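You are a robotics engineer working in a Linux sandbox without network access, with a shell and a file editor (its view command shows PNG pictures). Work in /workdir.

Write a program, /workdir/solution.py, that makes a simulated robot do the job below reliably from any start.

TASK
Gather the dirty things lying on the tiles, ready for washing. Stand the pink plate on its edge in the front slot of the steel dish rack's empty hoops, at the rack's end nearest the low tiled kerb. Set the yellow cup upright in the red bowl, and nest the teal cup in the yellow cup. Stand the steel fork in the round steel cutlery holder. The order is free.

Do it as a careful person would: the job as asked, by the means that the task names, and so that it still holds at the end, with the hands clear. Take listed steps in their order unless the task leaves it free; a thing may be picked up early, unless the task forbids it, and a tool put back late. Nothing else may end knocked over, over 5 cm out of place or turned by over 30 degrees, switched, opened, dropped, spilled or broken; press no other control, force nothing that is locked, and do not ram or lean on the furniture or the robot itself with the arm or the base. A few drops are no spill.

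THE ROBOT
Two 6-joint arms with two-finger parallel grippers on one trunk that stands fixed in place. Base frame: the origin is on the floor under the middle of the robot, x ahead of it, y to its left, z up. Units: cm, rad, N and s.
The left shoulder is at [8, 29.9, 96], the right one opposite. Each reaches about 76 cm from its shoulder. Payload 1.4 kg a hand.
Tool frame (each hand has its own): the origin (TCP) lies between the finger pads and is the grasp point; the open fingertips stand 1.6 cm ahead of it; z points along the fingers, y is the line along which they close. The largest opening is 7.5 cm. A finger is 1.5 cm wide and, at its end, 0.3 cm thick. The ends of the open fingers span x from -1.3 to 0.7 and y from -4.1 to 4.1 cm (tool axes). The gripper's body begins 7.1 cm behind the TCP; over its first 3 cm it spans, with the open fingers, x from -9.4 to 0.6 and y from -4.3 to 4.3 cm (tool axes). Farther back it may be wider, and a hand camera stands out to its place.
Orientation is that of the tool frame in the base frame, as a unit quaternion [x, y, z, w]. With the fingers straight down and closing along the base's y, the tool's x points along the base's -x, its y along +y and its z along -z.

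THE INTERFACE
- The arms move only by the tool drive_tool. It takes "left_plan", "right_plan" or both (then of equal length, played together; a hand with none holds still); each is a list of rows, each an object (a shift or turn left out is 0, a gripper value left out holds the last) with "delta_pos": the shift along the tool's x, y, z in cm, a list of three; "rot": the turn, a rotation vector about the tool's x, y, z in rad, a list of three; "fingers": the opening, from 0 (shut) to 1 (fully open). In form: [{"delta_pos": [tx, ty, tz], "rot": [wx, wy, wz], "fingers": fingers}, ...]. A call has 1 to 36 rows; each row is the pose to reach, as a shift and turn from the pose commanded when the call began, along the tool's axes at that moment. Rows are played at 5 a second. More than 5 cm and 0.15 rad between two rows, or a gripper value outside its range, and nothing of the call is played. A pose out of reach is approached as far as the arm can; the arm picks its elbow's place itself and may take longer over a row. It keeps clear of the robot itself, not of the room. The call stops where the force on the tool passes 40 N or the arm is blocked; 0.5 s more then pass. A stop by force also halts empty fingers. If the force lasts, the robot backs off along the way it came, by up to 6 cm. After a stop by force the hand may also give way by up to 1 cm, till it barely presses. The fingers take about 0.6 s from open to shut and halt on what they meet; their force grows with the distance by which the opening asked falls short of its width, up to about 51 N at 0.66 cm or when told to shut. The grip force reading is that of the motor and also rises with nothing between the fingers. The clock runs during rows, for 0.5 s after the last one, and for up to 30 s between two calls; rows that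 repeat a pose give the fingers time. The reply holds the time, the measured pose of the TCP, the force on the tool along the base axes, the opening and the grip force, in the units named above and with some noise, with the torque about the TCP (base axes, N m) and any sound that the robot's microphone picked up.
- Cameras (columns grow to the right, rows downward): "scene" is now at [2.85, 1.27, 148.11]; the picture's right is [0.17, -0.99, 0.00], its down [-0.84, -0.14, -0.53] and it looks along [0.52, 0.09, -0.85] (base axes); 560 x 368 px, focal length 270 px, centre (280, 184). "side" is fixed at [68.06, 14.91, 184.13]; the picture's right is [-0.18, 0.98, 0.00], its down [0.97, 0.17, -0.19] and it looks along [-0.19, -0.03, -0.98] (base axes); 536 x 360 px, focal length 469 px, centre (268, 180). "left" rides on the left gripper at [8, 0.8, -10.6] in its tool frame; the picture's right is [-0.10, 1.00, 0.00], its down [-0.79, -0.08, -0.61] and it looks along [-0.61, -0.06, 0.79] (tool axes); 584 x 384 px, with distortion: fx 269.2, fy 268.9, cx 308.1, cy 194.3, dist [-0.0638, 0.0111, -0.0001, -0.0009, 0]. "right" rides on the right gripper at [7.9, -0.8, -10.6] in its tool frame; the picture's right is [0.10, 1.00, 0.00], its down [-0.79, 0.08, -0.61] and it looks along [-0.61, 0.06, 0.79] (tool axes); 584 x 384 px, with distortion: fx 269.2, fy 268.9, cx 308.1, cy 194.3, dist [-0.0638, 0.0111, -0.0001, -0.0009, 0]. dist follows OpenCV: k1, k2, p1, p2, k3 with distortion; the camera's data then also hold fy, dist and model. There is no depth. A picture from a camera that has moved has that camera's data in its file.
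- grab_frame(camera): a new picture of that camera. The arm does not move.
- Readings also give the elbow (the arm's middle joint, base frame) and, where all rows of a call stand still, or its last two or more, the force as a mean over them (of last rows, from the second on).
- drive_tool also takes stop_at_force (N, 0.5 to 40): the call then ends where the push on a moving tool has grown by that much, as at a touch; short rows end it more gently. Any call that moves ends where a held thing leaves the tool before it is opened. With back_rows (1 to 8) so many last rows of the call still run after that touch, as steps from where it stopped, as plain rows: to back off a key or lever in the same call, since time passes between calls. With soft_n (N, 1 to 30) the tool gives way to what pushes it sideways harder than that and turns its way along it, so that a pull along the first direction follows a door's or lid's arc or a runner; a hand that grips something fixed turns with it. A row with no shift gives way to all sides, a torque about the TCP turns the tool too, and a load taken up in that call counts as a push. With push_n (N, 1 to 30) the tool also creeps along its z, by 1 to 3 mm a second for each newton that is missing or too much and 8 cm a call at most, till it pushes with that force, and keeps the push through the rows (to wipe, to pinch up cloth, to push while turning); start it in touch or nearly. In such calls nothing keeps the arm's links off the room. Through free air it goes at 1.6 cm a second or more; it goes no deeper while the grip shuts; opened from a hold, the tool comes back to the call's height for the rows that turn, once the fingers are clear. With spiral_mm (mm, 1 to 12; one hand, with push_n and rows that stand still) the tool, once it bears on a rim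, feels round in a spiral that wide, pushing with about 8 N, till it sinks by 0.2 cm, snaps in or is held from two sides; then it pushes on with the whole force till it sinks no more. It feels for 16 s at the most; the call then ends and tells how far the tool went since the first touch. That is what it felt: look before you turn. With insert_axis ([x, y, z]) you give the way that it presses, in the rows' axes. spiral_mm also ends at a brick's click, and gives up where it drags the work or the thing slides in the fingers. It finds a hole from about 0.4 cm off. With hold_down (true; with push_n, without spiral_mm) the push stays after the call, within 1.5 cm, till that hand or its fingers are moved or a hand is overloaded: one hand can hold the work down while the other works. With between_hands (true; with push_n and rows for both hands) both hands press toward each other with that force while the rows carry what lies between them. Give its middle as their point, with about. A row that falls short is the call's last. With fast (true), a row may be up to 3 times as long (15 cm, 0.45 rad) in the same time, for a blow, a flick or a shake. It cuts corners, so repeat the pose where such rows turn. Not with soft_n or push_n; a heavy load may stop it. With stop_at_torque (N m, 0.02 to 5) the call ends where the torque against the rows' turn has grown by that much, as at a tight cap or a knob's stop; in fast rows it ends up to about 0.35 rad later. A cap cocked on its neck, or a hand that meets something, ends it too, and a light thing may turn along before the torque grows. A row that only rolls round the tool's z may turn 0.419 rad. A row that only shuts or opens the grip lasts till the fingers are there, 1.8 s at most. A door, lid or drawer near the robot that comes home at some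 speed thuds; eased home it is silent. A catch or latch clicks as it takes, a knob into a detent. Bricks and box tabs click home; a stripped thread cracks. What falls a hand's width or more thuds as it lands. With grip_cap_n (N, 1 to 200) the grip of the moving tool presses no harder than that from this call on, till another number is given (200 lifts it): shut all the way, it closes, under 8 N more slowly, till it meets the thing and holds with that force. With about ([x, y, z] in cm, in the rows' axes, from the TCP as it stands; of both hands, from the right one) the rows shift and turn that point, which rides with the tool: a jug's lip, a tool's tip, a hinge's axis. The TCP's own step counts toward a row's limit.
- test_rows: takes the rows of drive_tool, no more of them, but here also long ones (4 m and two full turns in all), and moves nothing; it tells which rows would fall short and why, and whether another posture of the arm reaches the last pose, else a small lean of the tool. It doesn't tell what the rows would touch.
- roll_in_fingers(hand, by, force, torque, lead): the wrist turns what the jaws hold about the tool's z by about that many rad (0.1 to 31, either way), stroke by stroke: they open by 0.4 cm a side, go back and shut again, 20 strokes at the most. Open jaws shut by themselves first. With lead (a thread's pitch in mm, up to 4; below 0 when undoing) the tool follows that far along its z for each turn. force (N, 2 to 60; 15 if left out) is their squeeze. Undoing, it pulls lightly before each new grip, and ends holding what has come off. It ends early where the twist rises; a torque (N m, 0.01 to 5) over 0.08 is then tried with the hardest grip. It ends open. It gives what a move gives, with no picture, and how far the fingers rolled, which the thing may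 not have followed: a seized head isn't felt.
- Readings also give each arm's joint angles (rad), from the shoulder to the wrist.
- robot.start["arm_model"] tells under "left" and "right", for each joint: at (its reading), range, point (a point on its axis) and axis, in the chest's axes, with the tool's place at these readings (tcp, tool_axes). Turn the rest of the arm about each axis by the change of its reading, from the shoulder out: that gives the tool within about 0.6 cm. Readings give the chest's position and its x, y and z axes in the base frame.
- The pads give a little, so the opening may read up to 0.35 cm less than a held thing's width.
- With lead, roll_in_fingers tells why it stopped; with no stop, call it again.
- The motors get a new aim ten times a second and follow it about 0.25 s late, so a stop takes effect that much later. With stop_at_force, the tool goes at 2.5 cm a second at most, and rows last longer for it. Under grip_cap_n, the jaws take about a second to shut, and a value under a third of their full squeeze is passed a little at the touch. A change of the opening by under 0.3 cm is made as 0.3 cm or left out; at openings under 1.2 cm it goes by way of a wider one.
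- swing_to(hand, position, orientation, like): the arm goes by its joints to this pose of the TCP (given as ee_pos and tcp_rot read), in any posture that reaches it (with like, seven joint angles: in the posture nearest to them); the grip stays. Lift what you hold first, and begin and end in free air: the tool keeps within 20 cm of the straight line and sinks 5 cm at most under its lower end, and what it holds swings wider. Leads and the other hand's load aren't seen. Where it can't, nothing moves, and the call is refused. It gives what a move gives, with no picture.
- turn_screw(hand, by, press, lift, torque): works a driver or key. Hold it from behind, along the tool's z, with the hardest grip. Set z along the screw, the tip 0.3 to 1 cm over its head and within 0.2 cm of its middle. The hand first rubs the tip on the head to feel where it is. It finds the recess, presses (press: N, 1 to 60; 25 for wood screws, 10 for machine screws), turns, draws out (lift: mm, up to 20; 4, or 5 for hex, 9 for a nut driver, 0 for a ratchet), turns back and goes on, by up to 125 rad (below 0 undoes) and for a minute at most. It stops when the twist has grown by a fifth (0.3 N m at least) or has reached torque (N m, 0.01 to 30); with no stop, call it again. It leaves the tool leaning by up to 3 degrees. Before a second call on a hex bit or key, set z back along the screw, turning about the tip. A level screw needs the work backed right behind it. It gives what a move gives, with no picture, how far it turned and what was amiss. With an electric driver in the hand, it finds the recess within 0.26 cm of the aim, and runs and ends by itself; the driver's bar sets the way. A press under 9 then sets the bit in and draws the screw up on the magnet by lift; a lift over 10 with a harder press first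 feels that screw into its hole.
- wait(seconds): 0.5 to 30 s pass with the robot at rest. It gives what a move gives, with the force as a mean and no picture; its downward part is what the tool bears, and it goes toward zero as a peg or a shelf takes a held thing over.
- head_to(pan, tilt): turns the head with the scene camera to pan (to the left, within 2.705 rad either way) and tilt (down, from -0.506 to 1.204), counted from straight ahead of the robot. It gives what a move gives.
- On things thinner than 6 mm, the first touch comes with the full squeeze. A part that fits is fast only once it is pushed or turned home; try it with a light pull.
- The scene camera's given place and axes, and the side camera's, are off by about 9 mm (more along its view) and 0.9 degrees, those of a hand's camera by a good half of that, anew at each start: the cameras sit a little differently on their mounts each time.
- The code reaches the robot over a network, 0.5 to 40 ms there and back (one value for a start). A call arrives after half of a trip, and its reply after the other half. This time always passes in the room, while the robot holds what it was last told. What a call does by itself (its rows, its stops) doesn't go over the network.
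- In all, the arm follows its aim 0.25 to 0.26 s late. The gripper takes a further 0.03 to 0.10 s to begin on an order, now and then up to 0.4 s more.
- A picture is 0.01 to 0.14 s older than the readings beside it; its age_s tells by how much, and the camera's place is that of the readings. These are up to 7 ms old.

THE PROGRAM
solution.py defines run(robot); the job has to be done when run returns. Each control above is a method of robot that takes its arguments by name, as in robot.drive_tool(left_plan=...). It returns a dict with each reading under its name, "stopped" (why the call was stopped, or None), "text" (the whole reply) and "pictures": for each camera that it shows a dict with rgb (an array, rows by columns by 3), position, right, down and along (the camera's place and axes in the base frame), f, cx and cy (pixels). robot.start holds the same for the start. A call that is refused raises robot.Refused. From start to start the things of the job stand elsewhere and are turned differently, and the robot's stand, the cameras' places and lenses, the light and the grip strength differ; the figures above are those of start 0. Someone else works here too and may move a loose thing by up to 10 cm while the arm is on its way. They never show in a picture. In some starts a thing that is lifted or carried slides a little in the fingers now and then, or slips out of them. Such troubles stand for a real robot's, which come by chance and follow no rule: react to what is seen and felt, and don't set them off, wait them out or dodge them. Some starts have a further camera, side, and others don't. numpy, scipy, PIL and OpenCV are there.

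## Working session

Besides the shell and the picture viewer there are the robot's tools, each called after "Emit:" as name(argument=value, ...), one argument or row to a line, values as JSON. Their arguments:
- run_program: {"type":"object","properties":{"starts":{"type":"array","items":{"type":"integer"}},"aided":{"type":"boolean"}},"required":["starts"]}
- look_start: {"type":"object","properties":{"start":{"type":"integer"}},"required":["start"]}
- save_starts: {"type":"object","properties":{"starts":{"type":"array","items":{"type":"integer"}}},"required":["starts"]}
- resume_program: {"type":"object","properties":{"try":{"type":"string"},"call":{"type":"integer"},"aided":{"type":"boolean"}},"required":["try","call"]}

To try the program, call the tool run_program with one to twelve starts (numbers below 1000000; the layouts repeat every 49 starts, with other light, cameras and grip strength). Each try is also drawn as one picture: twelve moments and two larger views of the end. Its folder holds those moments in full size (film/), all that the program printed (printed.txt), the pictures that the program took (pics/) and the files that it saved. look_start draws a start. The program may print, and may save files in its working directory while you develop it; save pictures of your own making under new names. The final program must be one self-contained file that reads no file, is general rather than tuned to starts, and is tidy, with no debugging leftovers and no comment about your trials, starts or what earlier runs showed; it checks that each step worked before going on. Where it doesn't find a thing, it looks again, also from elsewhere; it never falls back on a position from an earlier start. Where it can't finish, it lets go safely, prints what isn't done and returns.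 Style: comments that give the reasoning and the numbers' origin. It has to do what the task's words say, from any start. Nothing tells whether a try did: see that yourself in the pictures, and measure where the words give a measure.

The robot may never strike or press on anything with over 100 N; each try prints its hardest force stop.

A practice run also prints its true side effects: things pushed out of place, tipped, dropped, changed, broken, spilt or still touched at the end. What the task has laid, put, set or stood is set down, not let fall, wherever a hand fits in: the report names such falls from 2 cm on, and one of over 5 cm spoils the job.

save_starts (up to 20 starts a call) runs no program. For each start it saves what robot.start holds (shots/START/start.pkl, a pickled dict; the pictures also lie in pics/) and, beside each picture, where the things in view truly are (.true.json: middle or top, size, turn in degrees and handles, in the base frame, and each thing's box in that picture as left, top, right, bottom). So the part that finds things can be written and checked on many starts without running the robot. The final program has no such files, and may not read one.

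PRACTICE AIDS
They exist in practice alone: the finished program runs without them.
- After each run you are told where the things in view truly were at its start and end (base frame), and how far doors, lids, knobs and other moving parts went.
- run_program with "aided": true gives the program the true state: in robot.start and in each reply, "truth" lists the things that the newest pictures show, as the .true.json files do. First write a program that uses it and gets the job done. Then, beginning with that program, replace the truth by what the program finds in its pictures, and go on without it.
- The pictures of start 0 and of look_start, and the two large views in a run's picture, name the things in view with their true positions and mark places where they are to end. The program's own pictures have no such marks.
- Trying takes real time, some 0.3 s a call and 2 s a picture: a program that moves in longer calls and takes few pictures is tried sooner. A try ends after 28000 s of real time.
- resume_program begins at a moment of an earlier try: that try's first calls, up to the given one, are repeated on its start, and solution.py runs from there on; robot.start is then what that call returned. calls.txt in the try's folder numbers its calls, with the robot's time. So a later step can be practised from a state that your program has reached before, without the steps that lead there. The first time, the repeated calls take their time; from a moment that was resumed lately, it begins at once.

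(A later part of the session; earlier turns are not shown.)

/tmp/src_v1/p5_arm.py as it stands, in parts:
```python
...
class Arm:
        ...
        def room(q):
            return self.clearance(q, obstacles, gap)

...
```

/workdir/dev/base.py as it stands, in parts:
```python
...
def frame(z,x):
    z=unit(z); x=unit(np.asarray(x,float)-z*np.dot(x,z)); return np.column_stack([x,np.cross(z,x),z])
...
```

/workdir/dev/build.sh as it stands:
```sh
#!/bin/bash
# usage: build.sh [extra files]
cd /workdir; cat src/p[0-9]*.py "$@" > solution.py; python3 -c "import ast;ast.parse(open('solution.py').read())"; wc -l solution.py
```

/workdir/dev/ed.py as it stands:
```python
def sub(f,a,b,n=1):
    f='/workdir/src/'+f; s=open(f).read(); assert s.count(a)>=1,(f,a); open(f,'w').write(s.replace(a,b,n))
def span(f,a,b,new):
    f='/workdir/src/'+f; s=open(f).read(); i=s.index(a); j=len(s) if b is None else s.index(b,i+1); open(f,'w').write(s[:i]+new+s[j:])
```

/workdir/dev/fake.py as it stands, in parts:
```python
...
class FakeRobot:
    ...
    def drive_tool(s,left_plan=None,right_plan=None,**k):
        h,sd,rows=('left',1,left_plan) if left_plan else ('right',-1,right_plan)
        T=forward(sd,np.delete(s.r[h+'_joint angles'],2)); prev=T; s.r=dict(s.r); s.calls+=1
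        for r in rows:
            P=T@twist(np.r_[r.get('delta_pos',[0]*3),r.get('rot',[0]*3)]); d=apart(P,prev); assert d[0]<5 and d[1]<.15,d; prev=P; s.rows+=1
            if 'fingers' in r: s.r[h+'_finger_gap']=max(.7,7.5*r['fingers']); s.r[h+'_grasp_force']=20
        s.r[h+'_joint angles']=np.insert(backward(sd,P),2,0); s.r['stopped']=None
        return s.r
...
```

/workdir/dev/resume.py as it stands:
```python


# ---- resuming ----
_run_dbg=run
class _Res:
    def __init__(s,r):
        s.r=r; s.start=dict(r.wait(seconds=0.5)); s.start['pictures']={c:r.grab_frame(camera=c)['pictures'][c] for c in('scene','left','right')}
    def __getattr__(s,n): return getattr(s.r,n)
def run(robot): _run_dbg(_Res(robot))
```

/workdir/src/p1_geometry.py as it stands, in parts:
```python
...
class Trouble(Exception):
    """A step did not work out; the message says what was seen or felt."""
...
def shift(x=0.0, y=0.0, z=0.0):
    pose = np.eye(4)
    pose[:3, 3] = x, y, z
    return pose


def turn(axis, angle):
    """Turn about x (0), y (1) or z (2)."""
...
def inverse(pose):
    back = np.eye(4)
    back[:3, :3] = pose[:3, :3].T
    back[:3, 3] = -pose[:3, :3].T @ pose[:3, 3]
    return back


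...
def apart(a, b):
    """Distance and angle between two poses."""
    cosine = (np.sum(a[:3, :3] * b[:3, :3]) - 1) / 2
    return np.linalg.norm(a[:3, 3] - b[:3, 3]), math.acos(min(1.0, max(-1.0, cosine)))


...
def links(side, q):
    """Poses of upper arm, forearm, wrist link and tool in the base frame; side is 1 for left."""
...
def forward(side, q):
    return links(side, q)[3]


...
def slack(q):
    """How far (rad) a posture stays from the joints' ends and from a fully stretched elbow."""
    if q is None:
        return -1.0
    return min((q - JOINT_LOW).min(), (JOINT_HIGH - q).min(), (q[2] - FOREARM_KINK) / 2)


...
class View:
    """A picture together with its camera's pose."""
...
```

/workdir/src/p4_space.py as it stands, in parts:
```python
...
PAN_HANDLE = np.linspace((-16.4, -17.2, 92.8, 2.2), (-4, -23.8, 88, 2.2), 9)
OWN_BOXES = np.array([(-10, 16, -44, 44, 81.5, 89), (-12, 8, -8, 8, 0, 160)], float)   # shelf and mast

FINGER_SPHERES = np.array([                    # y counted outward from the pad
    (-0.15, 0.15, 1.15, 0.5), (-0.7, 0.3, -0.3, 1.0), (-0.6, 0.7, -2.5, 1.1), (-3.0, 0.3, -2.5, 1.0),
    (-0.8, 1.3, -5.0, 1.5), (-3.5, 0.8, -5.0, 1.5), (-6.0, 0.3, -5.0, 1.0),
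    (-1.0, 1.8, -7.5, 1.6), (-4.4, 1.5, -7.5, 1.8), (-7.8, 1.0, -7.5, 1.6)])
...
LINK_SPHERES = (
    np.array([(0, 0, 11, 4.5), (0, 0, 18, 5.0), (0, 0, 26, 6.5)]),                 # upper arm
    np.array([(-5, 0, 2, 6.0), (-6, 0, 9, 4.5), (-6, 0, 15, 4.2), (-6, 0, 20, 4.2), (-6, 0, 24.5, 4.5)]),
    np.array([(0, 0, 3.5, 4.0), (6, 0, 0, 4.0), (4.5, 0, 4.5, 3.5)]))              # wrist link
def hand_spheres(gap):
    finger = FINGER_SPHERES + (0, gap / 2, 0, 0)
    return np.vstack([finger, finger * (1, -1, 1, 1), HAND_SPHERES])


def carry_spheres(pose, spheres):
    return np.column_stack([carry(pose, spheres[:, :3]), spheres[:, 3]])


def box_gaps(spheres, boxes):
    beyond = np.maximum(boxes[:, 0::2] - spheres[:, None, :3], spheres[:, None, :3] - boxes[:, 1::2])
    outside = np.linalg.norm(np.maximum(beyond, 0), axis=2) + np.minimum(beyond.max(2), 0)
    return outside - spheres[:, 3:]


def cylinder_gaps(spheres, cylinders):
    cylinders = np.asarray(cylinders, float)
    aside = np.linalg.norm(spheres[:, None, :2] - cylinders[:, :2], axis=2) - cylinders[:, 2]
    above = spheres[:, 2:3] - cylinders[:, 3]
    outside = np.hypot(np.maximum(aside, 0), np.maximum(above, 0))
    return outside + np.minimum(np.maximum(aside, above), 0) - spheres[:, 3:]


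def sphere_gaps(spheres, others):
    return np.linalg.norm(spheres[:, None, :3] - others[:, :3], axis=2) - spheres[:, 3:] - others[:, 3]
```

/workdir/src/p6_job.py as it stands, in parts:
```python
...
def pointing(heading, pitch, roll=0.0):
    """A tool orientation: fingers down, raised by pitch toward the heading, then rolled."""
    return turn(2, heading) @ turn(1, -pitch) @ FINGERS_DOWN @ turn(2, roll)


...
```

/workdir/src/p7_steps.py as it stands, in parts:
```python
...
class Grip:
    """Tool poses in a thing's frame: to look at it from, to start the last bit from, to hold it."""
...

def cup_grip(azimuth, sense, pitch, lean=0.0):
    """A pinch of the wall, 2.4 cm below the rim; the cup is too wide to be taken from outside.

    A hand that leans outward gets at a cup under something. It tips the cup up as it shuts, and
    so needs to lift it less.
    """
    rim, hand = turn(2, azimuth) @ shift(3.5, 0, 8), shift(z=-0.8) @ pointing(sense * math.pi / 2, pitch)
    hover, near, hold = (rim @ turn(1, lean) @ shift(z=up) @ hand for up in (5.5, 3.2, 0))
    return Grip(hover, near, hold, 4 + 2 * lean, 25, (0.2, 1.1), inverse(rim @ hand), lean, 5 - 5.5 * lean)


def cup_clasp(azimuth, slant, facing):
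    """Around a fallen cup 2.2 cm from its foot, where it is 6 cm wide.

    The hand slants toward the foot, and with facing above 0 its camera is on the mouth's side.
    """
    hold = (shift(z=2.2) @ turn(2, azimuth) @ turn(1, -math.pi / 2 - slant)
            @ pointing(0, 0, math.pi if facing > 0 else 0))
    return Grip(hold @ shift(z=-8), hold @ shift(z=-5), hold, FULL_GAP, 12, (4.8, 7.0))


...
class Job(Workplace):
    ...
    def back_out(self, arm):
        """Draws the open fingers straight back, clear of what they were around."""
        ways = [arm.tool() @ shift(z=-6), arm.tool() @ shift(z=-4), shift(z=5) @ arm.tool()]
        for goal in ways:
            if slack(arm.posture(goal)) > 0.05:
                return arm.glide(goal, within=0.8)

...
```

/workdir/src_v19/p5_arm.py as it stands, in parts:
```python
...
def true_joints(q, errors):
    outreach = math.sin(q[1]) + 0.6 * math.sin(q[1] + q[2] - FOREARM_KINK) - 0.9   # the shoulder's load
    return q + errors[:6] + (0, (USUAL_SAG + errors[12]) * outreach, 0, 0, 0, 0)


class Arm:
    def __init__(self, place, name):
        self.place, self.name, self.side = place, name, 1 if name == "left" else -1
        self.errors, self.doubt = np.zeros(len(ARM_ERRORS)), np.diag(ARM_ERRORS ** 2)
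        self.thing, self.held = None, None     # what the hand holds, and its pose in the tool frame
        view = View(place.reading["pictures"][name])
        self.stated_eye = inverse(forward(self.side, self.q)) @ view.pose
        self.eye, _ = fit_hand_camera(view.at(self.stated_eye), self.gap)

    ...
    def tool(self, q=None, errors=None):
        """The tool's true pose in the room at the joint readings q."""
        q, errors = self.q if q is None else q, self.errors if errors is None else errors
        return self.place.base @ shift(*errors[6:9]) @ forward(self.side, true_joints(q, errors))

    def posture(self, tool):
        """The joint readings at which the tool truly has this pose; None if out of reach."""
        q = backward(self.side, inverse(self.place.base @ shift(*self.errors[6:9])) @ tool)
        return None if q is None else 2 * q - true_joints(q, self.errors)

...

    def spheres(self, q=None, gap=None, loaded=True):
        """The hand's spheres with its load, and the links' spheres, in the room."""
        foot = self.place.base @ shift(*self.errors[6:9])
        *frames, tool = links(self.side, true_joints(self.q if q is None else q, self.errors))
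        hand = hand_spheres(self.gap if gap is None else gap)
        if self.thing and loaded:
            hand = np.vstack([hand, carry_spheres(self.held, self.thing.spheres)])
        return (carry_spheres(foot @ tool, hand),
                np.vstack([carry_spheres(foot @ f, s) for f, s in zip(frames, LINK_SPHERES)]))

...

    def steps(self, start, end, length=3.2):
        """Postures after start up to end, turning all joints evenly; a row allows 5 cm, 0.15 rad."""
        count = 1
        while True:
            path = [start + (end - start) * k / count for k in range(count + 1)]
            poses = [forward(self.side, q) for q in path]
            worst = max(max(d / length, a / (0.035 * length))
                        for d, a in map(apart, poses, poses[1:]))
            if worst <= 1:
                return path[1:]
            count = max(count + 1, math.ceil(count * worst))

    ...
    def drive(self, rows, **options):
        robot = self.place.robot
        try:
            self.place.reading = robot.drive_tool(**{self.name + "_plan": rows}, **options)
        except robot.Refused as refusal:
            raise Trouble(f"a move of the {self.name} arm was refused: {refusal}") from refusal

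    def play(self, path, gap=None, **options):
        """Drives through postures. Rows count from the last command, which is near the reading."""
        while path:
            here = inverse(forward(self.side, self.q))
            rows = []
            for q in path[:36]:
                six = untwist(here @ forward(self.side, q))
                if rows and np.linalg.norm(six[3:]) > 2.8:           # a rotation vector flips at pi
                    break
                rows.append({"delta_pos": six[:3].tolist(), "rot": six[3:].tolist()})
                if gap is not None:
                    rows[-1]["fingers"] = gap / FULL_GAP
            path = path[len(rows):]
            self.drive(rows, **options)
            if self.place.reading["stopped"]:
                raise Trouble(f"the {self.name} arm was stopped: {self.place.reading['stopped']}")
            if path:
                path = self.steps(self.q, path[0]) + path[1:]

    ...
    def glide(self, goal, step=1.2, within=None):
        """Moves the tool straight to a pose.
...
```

```bash
cd /workdir/dev; python3 - <<'E'
from ed import *
sub('p4_space.py','''OWN_BOXES = np.array([(-10, 16, -44, 44, 81.5, 89), (-12, 8, -8, 8, 0, 160)], float)   # shelf and mast
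''','''# The robot's shelf and mast in the base frame, from where test_rows says that a hand would meet them.
OWN_BOXES = np.array([(-10, 14.7, -41.7, 41.7, 80.3, 86), (-12, 7, -7, 7, 0, 160)], float)
''')
span('p5_arm.py','    def spheres(self','    def steps(self','''    def hand(self, gap=None, loaded=True):
        """The spheres of the hand and its load, in the tool frame."""
        hand = hand_spheres(self.gap if gap is None else gap)
        if self.thing and loaded:
            return np.vstack([hand, carry_spheres(self.held, self.thing.spheres)])
        return hand

    def spheres(self, q=None, hand=None):
        """The hand's spheres and the links' spheres, in the room."""
        foot = self.place.base @ shift(*self.errors[6:9])
        *frames, tool = links(self.side, true_joints(self.q if q is None else q, self.errors))
        return (carry_spheres(foot @ tool, self.hand() if hand is None else hand),
                np.vstack([carry_spheres(foot @ f, s) for f, s in zip(frames, LINK_SPHERES)]))

    def own_room(self, q, hand):
        """How much nearer the robot lets the hand come to its body; it goes by the readings.

        It keeps 1.9 cm, of which the large spheres already hold a part.
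        """
        gaps = box_gaps(carry_spheres(forward(self.side, q), hand), OWN_BOXES).min(1)
        return (gaps - np.where(hand[:, 3] < 2, 1.9, 0.7)).min() - self.shyness

    def clearance(self, q, obstacles, gap=None, working=False):
        """The least distance to anything. At work the load is left out and the tips may touch the tiles."""
        boxes, cylinders, others = obstacles
        local = self.hand(gap, loaded=not working)
        hand, arm = self.spheres(q, local)
        both = np.vstack([hand, arm + (0, 0, 0, 0.7)])      # the looks place the hand better than the links
        to_boxes = box_gaps(both, boxes)
        fingers_to_tiles = to_boxes[:2 * len(FINGER_SPHERES), 0]
        fingers_to_tiles[fingers_to_tiles > -0.3] += 3 * working
        return min(to_boxes.min(), cylinder_gaps(both, cylinders).min(), sphere_gaps(both, others).min(),
                   self.own_room(q, local),
                   sphere_gaps(hand, arm[:4]).min() + 2)    # the arm's own shape is known better

''')
sub('p5_arm.py','''        view = View(place.reading["pictures"][name])
''','''        self.shyness = 0.0                     # further distance to keep from the robot's body
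        view = View(place.reading["pictures"][name])
''')
sub('p5_arm.py','''            path = path[len(rows):]
            self.drive(rows, **options)
''','''            end, path = path[len(rows) - 1], path[len(rows):]
            self.drive(rows, **options)
            if "meet the robot's body" in self.place.reading["text"] and apart(self.tool(), self.tool(end))[0] > 1:
                self.shyness += 0.4
                raise Trouble(f"the {self.name} arm is held off the robot's own body")
''')
sub('p7_steps.py','''            if slack(arm.posture(goal)) > 0.05:
                return arm.glide(goal, within=0.8)''','''            q = arm.posture(goal)
            if slack(q) > 0.05 and arm.own_room(q, arm.hand()) > 0:
                arm.glide(goal, within=0.8)
                return''')
span('p7_steps.py','def cup_grip(','def cup_clasp(','''def cup_grip(azimuth, sense, pitch, lean=0.0):
    """A pinch of the wall's top 2.4 cm; the cup is too wide to be taken from outside.

    A hand that leans outward gets at a cup under something. It bites deeper and leans about the
    bite's middle, so that both fingers touch together and tip the cup up instead of shoving it.
    """
    bite = 2.4 + 2.5 * lean
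    wall, hand = turn(2, azimuth) @ shift(3.5, 0, 8 - bite / 2), pointing(sense * math.pi / 2, pitch)
    hover, near, hold = (wall @ turn(1, lean) @ shift(z=up + 1.6 - bite / 2) @ hand
                         for up in (5.5 + lean, 3.2 + lean, 0))
    held = inverse(wall @ shift(z=1.6 - bite / 2) @ hand)
    return Grip(hover, near, hold, 4 + 2 * lean, 25, (0.15, 1.1 + lean), held, 2 * lean, 5 - 5 * lean)


''')
E
sed -i "s/s.r\['stopped'\]=None/s.r['stopped']=None; s.r['text']=''/" fake.py; export OMP_NUM_THREADS=1; FORK=1 python3 t_plan.py 0 34 39 7 15 36; timeout 500 python3 t_move.py yellow 0:120
```

```text
34 move_fork r 6.8 x1 f-1 t-15 s-0 | stand_fork r 3.2 x1 f+1 t30 s0 rows 248 looks 8 3s
39 slide r 5.0 | move_fork r 4.9 x-2 f-1 t-15 s0 | stand_fork r 3.3 x0 f+1 t30 s-0 rows 299 looks 8 7s
7 move_fork l 4.7 x1 f+1 t-30 s0 | stand_fork r 3.3 x1 f+1 t30 s-0 rows 316 looks 12 4s
15 move_fork r 4.8 x0 f+1 t-27 s-21 | stand_fork r 3.4 x0 f+1 t30 s-0 rows 284 looks 7 9s
36 move_fork r 5.6 x0 f-1 t0 s25 | stand_fork r 3.8 x0 f+1 t30 s-0 rows 246 looks 7 5s
yellow 120 of 120 without trouble 119
```

```bash
cd /workdir; grep -n "shyness\|def own_room\|bite = 2.4" src/*.py; ls runs | tail -3; dev/build.sh dev/dbg.py dev/resume.py
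```

```text
src/p5_arm.py:25:        self.shyness = 0.0                     # further distance to keep from the robot's body
src/p5_arm.py:107:    def own_room(self, q, hand):
src/p5_arm.py:113:        return (gaps - np.where(hand[:, 3] < 2, 1.9, 0.7)).min() - self.shyness
src/p5_arm.py:203:                self.shyness += 0.4
src/p7_steps.py:21:    bite = 2.4 + 2.5 * lean
022_start88
023_start1
024_start1
2067 solution.py
```

Emit:
resume_program(
  try="019_start88",
  call=15,
  aided=true,
)

```text
start 88: the program ran to its end; ended at 300 s after 149 calls; force stops 0; side effects: none; picture: runs/025_start88/film.png
truly, at the start (base frame, cm): pink plate middle [50.8, 6.3, 76.7], turned -97.0 degrees; left front plate slot top [76.1, -1.2, 84.5], turned -97.0 degrees; yellow cup middle [46.8, -13.5, 79.0], turned -99.0 degrees; dirty bowl top [28.6, 16.3, 76.0], turned 145.0 degrees; teal cup middle [36.1, -8.4, 79.0], turned -107.0 degrees; dirty cup top [46.8, -13.5, 75.6], turned -99.0 degrees; fork middle [20.5, -18.4, 76.1], turned 79.0 degrees; red bowl middle [28.6, 16.3, 78.2], turned 145.0 degrees; steel spoon holder middle [42.3, -26.3, 80.8], turned -8.0 degrees
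truly, at the end (base frame, cm): pink plate middle [77.2, -1.7, 94.5], turned 74.0 degrees; left front plate slot top [76.1, -1.2, 84.5], turned -97.0 degrees; yellow cup middle [28.9, 17.1, 80.0], turned -74.0 degrees; dirty bowl top [28.6, 16.3, 76.0], turned 145.0 degrees; teal cup middle [28.9, 17.1, 84.5], turned -151.0 degrees; dirty cup top [28.9, 17.1, 76.6], turned -74.0 degrees; fork middle [43.7, -24.9, 83.3], turned -127.0 degrees; steel wok turner middle [42.3, -56.6, 85.1], turned -164.0 degrees; big wash pot middle [33.0, -59.3, 81.3], turned -110.0 degrees; steel spoon holder middle [42.3, -26.2, 80.8], turned -8.0 degrees; red bowl middle [28.6, 16.3, 78.2], turned 145.0 degrees; white soap tub middle [29.3, -88.5, 107.6], turned 11.0 degrees
All four things are in their places.
```

```bash
cd /workdir; sed -n 14,62p runs/025_start88/log.txt | cut -c1-150 | grep -v "bowl\|holder\|fork\|plate"; awk '/>stand_fork/{c++} c>=1' runs/025_start88/log.txt | grep -v "bowl\|holder\|cup\|plate" | cut -c1-150 | head -40
```

```text
>set_yellow
>move_cup yellow cup  
   t=43.1 right 16 rows at [-37.34 -12.96  90.31] err [-0.58  0.23  0.62] 0.9 deg F [-7.5 -4.4 -0.6] gap 4.0 0.1 slack 0.37  
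  look 1 right sd 0.29
   t=47.4 right 16 rows at [-32.66  -5.29  89.63] err [ 0.34 -0.28 -0.06] 0.4 deg F [-10.4  -6.4  -2.3] gap 4.0 0.1 slack 0.18  
  look 2 right sd 0.20
   t=50.1 right 10 rows at [-47.9  -24.16  87.19] err [-0.1   0.39 -0.06] 0.4 deg F [3.  0.9 1. ] gap 4.0 0.1 slack 0.35  
  look 3 right sd 0.20
>reach_for right yellow cup 
   t=54.2 right 17 rows at [-23.07 -12.46  85.41] err [-0.16 -0.03  0.28] 1.2 deg F [-1.5 -2.6  0. ] gap 5.51 0.0 slack 0.29  
  look 4 right sd 0.20
>refit  yellow cup
     -> [-19.   -18.05  75.8 ] -6
   t=55.2 right 2 rows at [-23.09 -13.28  83.04] err [-0.45  0.27 -1.19] 1.9 deg F [ 6.9  7.1 -1.8] gap 5.51 0.1 slack 0.35  
   t=56.1 right 2 rows at [-22.61 -13.74  83.85] err [ 0.03 -0.19 -0.38] 0.8 deg F [-0.5  0.5 -1.5] gap 5.51 0.0 slack 0.34  
   t=57.0 right 1 rows at [-22.44 -13.51  84.69] err [0.21 0.04 0.47] 0.8 deg F [10.7  8.8 -1.3] gap 5.51 0.1 slack 0.34  
   t=58.0 right 1 rows at [-22.57 -13.63  84.37] err [ 0.07 -0.08  0.14] 0.5 deg F [-1.1 -0.6  0.1] gap 5.51 0.0 slack 0.35  
   t=59.3 right 4 rows at [-20.76 -15.37  82.64] err [0.22 0.22 1.34] 1.6 deg F [-4.8 -3.4  0.6] gap 5.51 0.0 slack 0.38  
   t=60.2 right 2 rows at [-20.97 -15.54  81.31] err [0.02 0.06 0.01] 0.2 deg F [-7.7 -5.3  1.6] gap 5.51 0.1 slack 0.39  
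   t=64.1 fingers 0 -> 0.32 26.7 [-21.11 -15.67  80.95] F [-2.9 -2.5  1.2]  
>lift right yellow cup 
   t=65.0 right 2 rows at [-21.3  -15.84  81.39] err [-0.2  -0.16 -0.9 ] 1.1 deg F [ 4.2  3.2 -2. ] gap 0.32 26.2 slack 0.38  
   t=73.4 right 32 rows at [-40.13 -35.93  84.83] err [0.37 0.07 0.46] 0.9 deg F [0.1 0.6 1.6] gap 0.32 26.5 slack 0.59  
   t=75.6 right 6 rows at [-37.79 -35.91  82.33] err [2.71 0.09 2.27] 6.2 deg F [ 2.3 -1.4 16.3] gap 0.82 28.1 slack 0.58  
>let_go right 
   t=76.9 fingers 5.466076571675237 -> 5.46 0.2 [-40.6  -35.92  79.98] F [ 0.3 -0.8 -0.1]  
>back_out right
   t=78.5 right 5 rows at [-40.97 -34.98  85.42] err [-0.38 -0.06 -0.48] 0.9 deg F [-0.8 -1.3 -2.3] gap 5.46 0.1 slack 0.55  
<move_cup cpu 7s
<set_yellow cpu 8s
>survey
   t=80.8 right 9 rows at [-48.91 -49.66 102.06] err [-0.03 -0.13  0.2 ] 0.6 deg F [-0.8  2.4 -3.8] gap 5.46 0.0 slack 0.08  
      TRUE yellow cup [-45.25 -34.73  79.  ] tilt 0 yaw 151 [75.0, 83.0] 
  overview 5
>look_at  
   t=84.9 right 17 rows at [-49.86 -40.04  97.6 ] err [0.15 0.23 0.13] 1.0 deg F [ 1.5 -0.3  2.5] gap 5.46 0.0 slack 0.29  
  look 6 right sd 0.18
   t=90.0 right 17 rows at [-48.99 -49.24 101.69] err [-0.13  0.18 -0.14] 1.3 deg F [-3.   2.5 -3. ] gap 5.46 0.0 slack 0.09  
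     teal cup ([-39.1, -11.9, 75.0], -1, 0) 
     yellow cup ([-44.3, -36.9, 75.0], 4, 0) 
>set_yellow
>reach_for right yellow cup 
   t=92.4 right 7 rows at [-41.43 -34.31  88.25] err [ 0.62 -0.1   0.55] 0.7 deg F [-1.4 -0.3  0.6] gap 4.0 0.0 slack 0.76  
  look 7 right sd 0.13
>stand_fork
>move_fork   
>sweep_fork 
>slide fork 
   t=217.5 right 18 rows at [-52.5  -23.11  83.2 ] err [ 0.34 -0.09  0.3 ] 0.8 deg F [0.  1.  0.4] gap 0.0 40.9 slack 0.54  
  look 21 right sd 0.16
   t=219.1 right 5 rows at [-55.12 -22.08  77.85] err [-0.09  0.14 -0.06] 0.5 deg F [-0.8 -1.5  1.9] gap 0.0 41.6 slack 0.75  
   t=220.2 right 2 rows at [-55.68 -21.99  76.48] err [-0.06  0.01 -0.07] 0.5 deg F [ 3.  -0.7 -0.7] gap 0.0 40.8 slack 0.74  
   t=221.6 right 4 rows at [-53.35 -21.96  76.56] err [-0.43  0.23  0.01] 0.6 deg F [-2.9 -1.   1.5] gap 0.0 41.2 slack 0.81  
   t=222.5 right 2 rows at [-52.13 -22.34  76.55] err [-0.21 -0.04  0.  ] 0.4 deg F [-2.9 -0.9  1.7] gap 0.0 40.4 slack 0.78  
   t=223.4 right 2 rows at [-50.95 -22.46  76.61] err [-0.02  0.03  0.06] 0.3 deg F [-4.4 -0.1  1.4] gap 0.0 41.1 slack 0.74  
   t=224.4 right 2 rows at [-49.94 -22.78  76.6 ] err [ 0.02 -0.    0.05] 0.2 deg F [-3.  -0.4  0. ] gap 0.0 40.9 slack 0.73  
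   t=226.5 right 8 rows at [-47.6  -23.76  81.47] err [-0.03 -0.12 -0.52] 0.7 deg F [-1.1  0.9 -2.9] gap 0.0 41.0 slack 0.49  
>survey
   t=230.5 right 17 rows at [-46.62 -46.07 101.57] err [ 0.33  0.04 -0.26] 1.2 deg F [-0.6  2.  -2.9] gap 0.0 40.5 slack 0.10  
      TRUE fork [-50.34 -22.55  76.1 ] tilt 0 yaw 77 [75.0, 77.2] 
  overview 22
     fork ([-49.5, -24.6, 75.0], 77, 0) 
>stand_fork
>move_fork   
>reach_for right fork 
   t=237.0 right 17 rows at [-50.4  -29.96  83.95] err [ 0.26 -0.44  0.3 ] 1.3 deg F [4.1 0.4 0.1] gap 2.99 0.0 slack 0.47  
  look 23 right sd 0.12
>refit  fork
     -> [-49.38 -24.34  74.99] 77
   t=239.2 right 7 rows at [-49.83 -24.34  79.2 ] err [-0.47 -0.11 -0.05] 0.8 deg F [-2.8 -3.6 -0.5] gap 2.99 0.0 slack 0.47  
   t=239.9 right 1 rows at [-49.44 -24.21  79.26] err [-0.08  0.01  0.01] 0.1 deg F [-1.9 -3.5  1.1] gap 2.99 0.1 slack 0.49  
   t=241.4 right 5 rows at [-48.82 -23.83  76.4 ] err [0.54 0.39 0.35] 0.6 deg F [-0.1 -0.1  7.4] gap 2.99 0.8 slack 0.47  
   t=243.6 fingers 0 -> 0.61 24.7 [-48.96 -23.81  76.41] F [-2.5  0.1  4.5]  
>lift right fork 
   t=245.1 right 5 rows at [-49.22 -24.15  80.82] err [-0.26 -0.33 -0.58] 0.7 deg F [-1.1  0.3 -2.8] gap 0.61 24.4 slack 0.53  
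   t=251.3 right 26 rows at [-43.76 -21.74  81.16] err [0.19 0.36 0.52] 0.9 deg F [-1.9 -1.1  2. ] gap 0.61 24.7 slack 0.53  
   t=253.2 right 7 rows at [-43.74 -21.96  76.59] err [0.2  0.13 0.24] 0.5 deg F [-0.1  1.5  2.3] gap 0.61 24.3 slack 0.53  
>let_go right 
   t=254.4 fingers 2.81 -> 2.81 0.2 [-43.75 -21.97  76.49] F [-1.3  0.5  1.7]  
>back_out right
   t=255.9 right 5 rows at [-44.63 -21.15  81.69] err [-0.08 -0.52 -0.59] 1.0 deg F [ 1.5 -1.2 -3.3] gap 2.81 0.0 slack 0.49  
>survey
   t=258.8 right 12 rows at [-48.87 -49.57 101.35] err [-0.03 -0.02 -0.47] 0.5 deg F [ 1.2  0.6 -0.5] gap 2.81 0.1 slack 0.10  
      TRUE fork [-44.86 -19.57  76.1 ] tilt 0 yaw -60 [75.0, 77.2] 
```

```bash
cd /workdir && ls && ls src dev && wc -l src/*.py && cp -r src src_v25 && cat dev/build.sh
```

```text
a.png
b.png
dev
dump.py
m0.png
m1.png
m2.png
m3.png
pics
runs
shots
solution.py
src
src_v14
src_v17
src_v19
start0
t.py
t2.py
dev:
__pycache__
base.py
build.sh
c_cups.py
data.py
dbg.py
e_cup.py
e_drop.py
e_fork.py
e_fork2.py
e_guard.py
e_plate1.py
e_plate2.py
e_push.py
e_top.py
ed.py
fake.py
fk.pkl
fkfit.pkl
fkpar.npy
flex.pkl
fres.pkl
fset.py
herr.pkl
hold.pkl
hset.py
lib.py
mont.py
mv.py
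reg.py
resume.py
t2.py
t3.py
t4.py
t_34.py
t_a.py
t_b.py
t_c.py
t_cal.py
t_crop.py
t_crop2.py
t_crop3.py
t_cupv.py
t_f18.py
t_fh.py
t_fit.py
t_fit2.py
t_fk.py
t_fk2.py
t_fk3.py
t_fk4.py
t_fk5.py
t_fk6.py
t_fland.py
t_flex.py
t_flex2.py
t_fork.py
t_fork2.py
t_fs.py
t_fs2.py
t_fs3.py
t_geom.py
t_grips.py
t_guard.py
t_guard2.py
t_guard3.py
t_h2.py
t_h3.py
t_hold.py
t_ih.py
t_ih2.py
t_land.py
t_move.py
t_moved.py
t_nest.py
t_park.py
t_pl.py
t_pl2.py
t_plan.py
t_q.py
t_room.py
t_sf.py
t_shape.py
t_shape2.py
t_shelf.py
t_sp.py
t_steel.py
t_steel2.py
t_v.py
t_v2.py
t_v3.py
t_x.py
t_y.py

src:
p1_geometry.py
p2_room.py
p3_things.py
p3b_steel.py
p4_space.py
p5_arm.py
p6_job.py
p7_steps.py
   207 src/p1_geometry.py
   186 src/p2_room.py
   164 src/p3_things.py
   196 src/p3b_steel.py
    69 src/p4_space.py
   246 src/p5_arm.py
   292 src/p6_job.py
   616 src/p7_steps.py
  1976 total
#!/bin/bash
# usage: build.sh [extra files]
cd /workdir; cat src/p[0-9]*.py "$@" > solution.py; python3 -c "import ast;ast.parse(open('solution.py').read())"; wc -l solution.py
```

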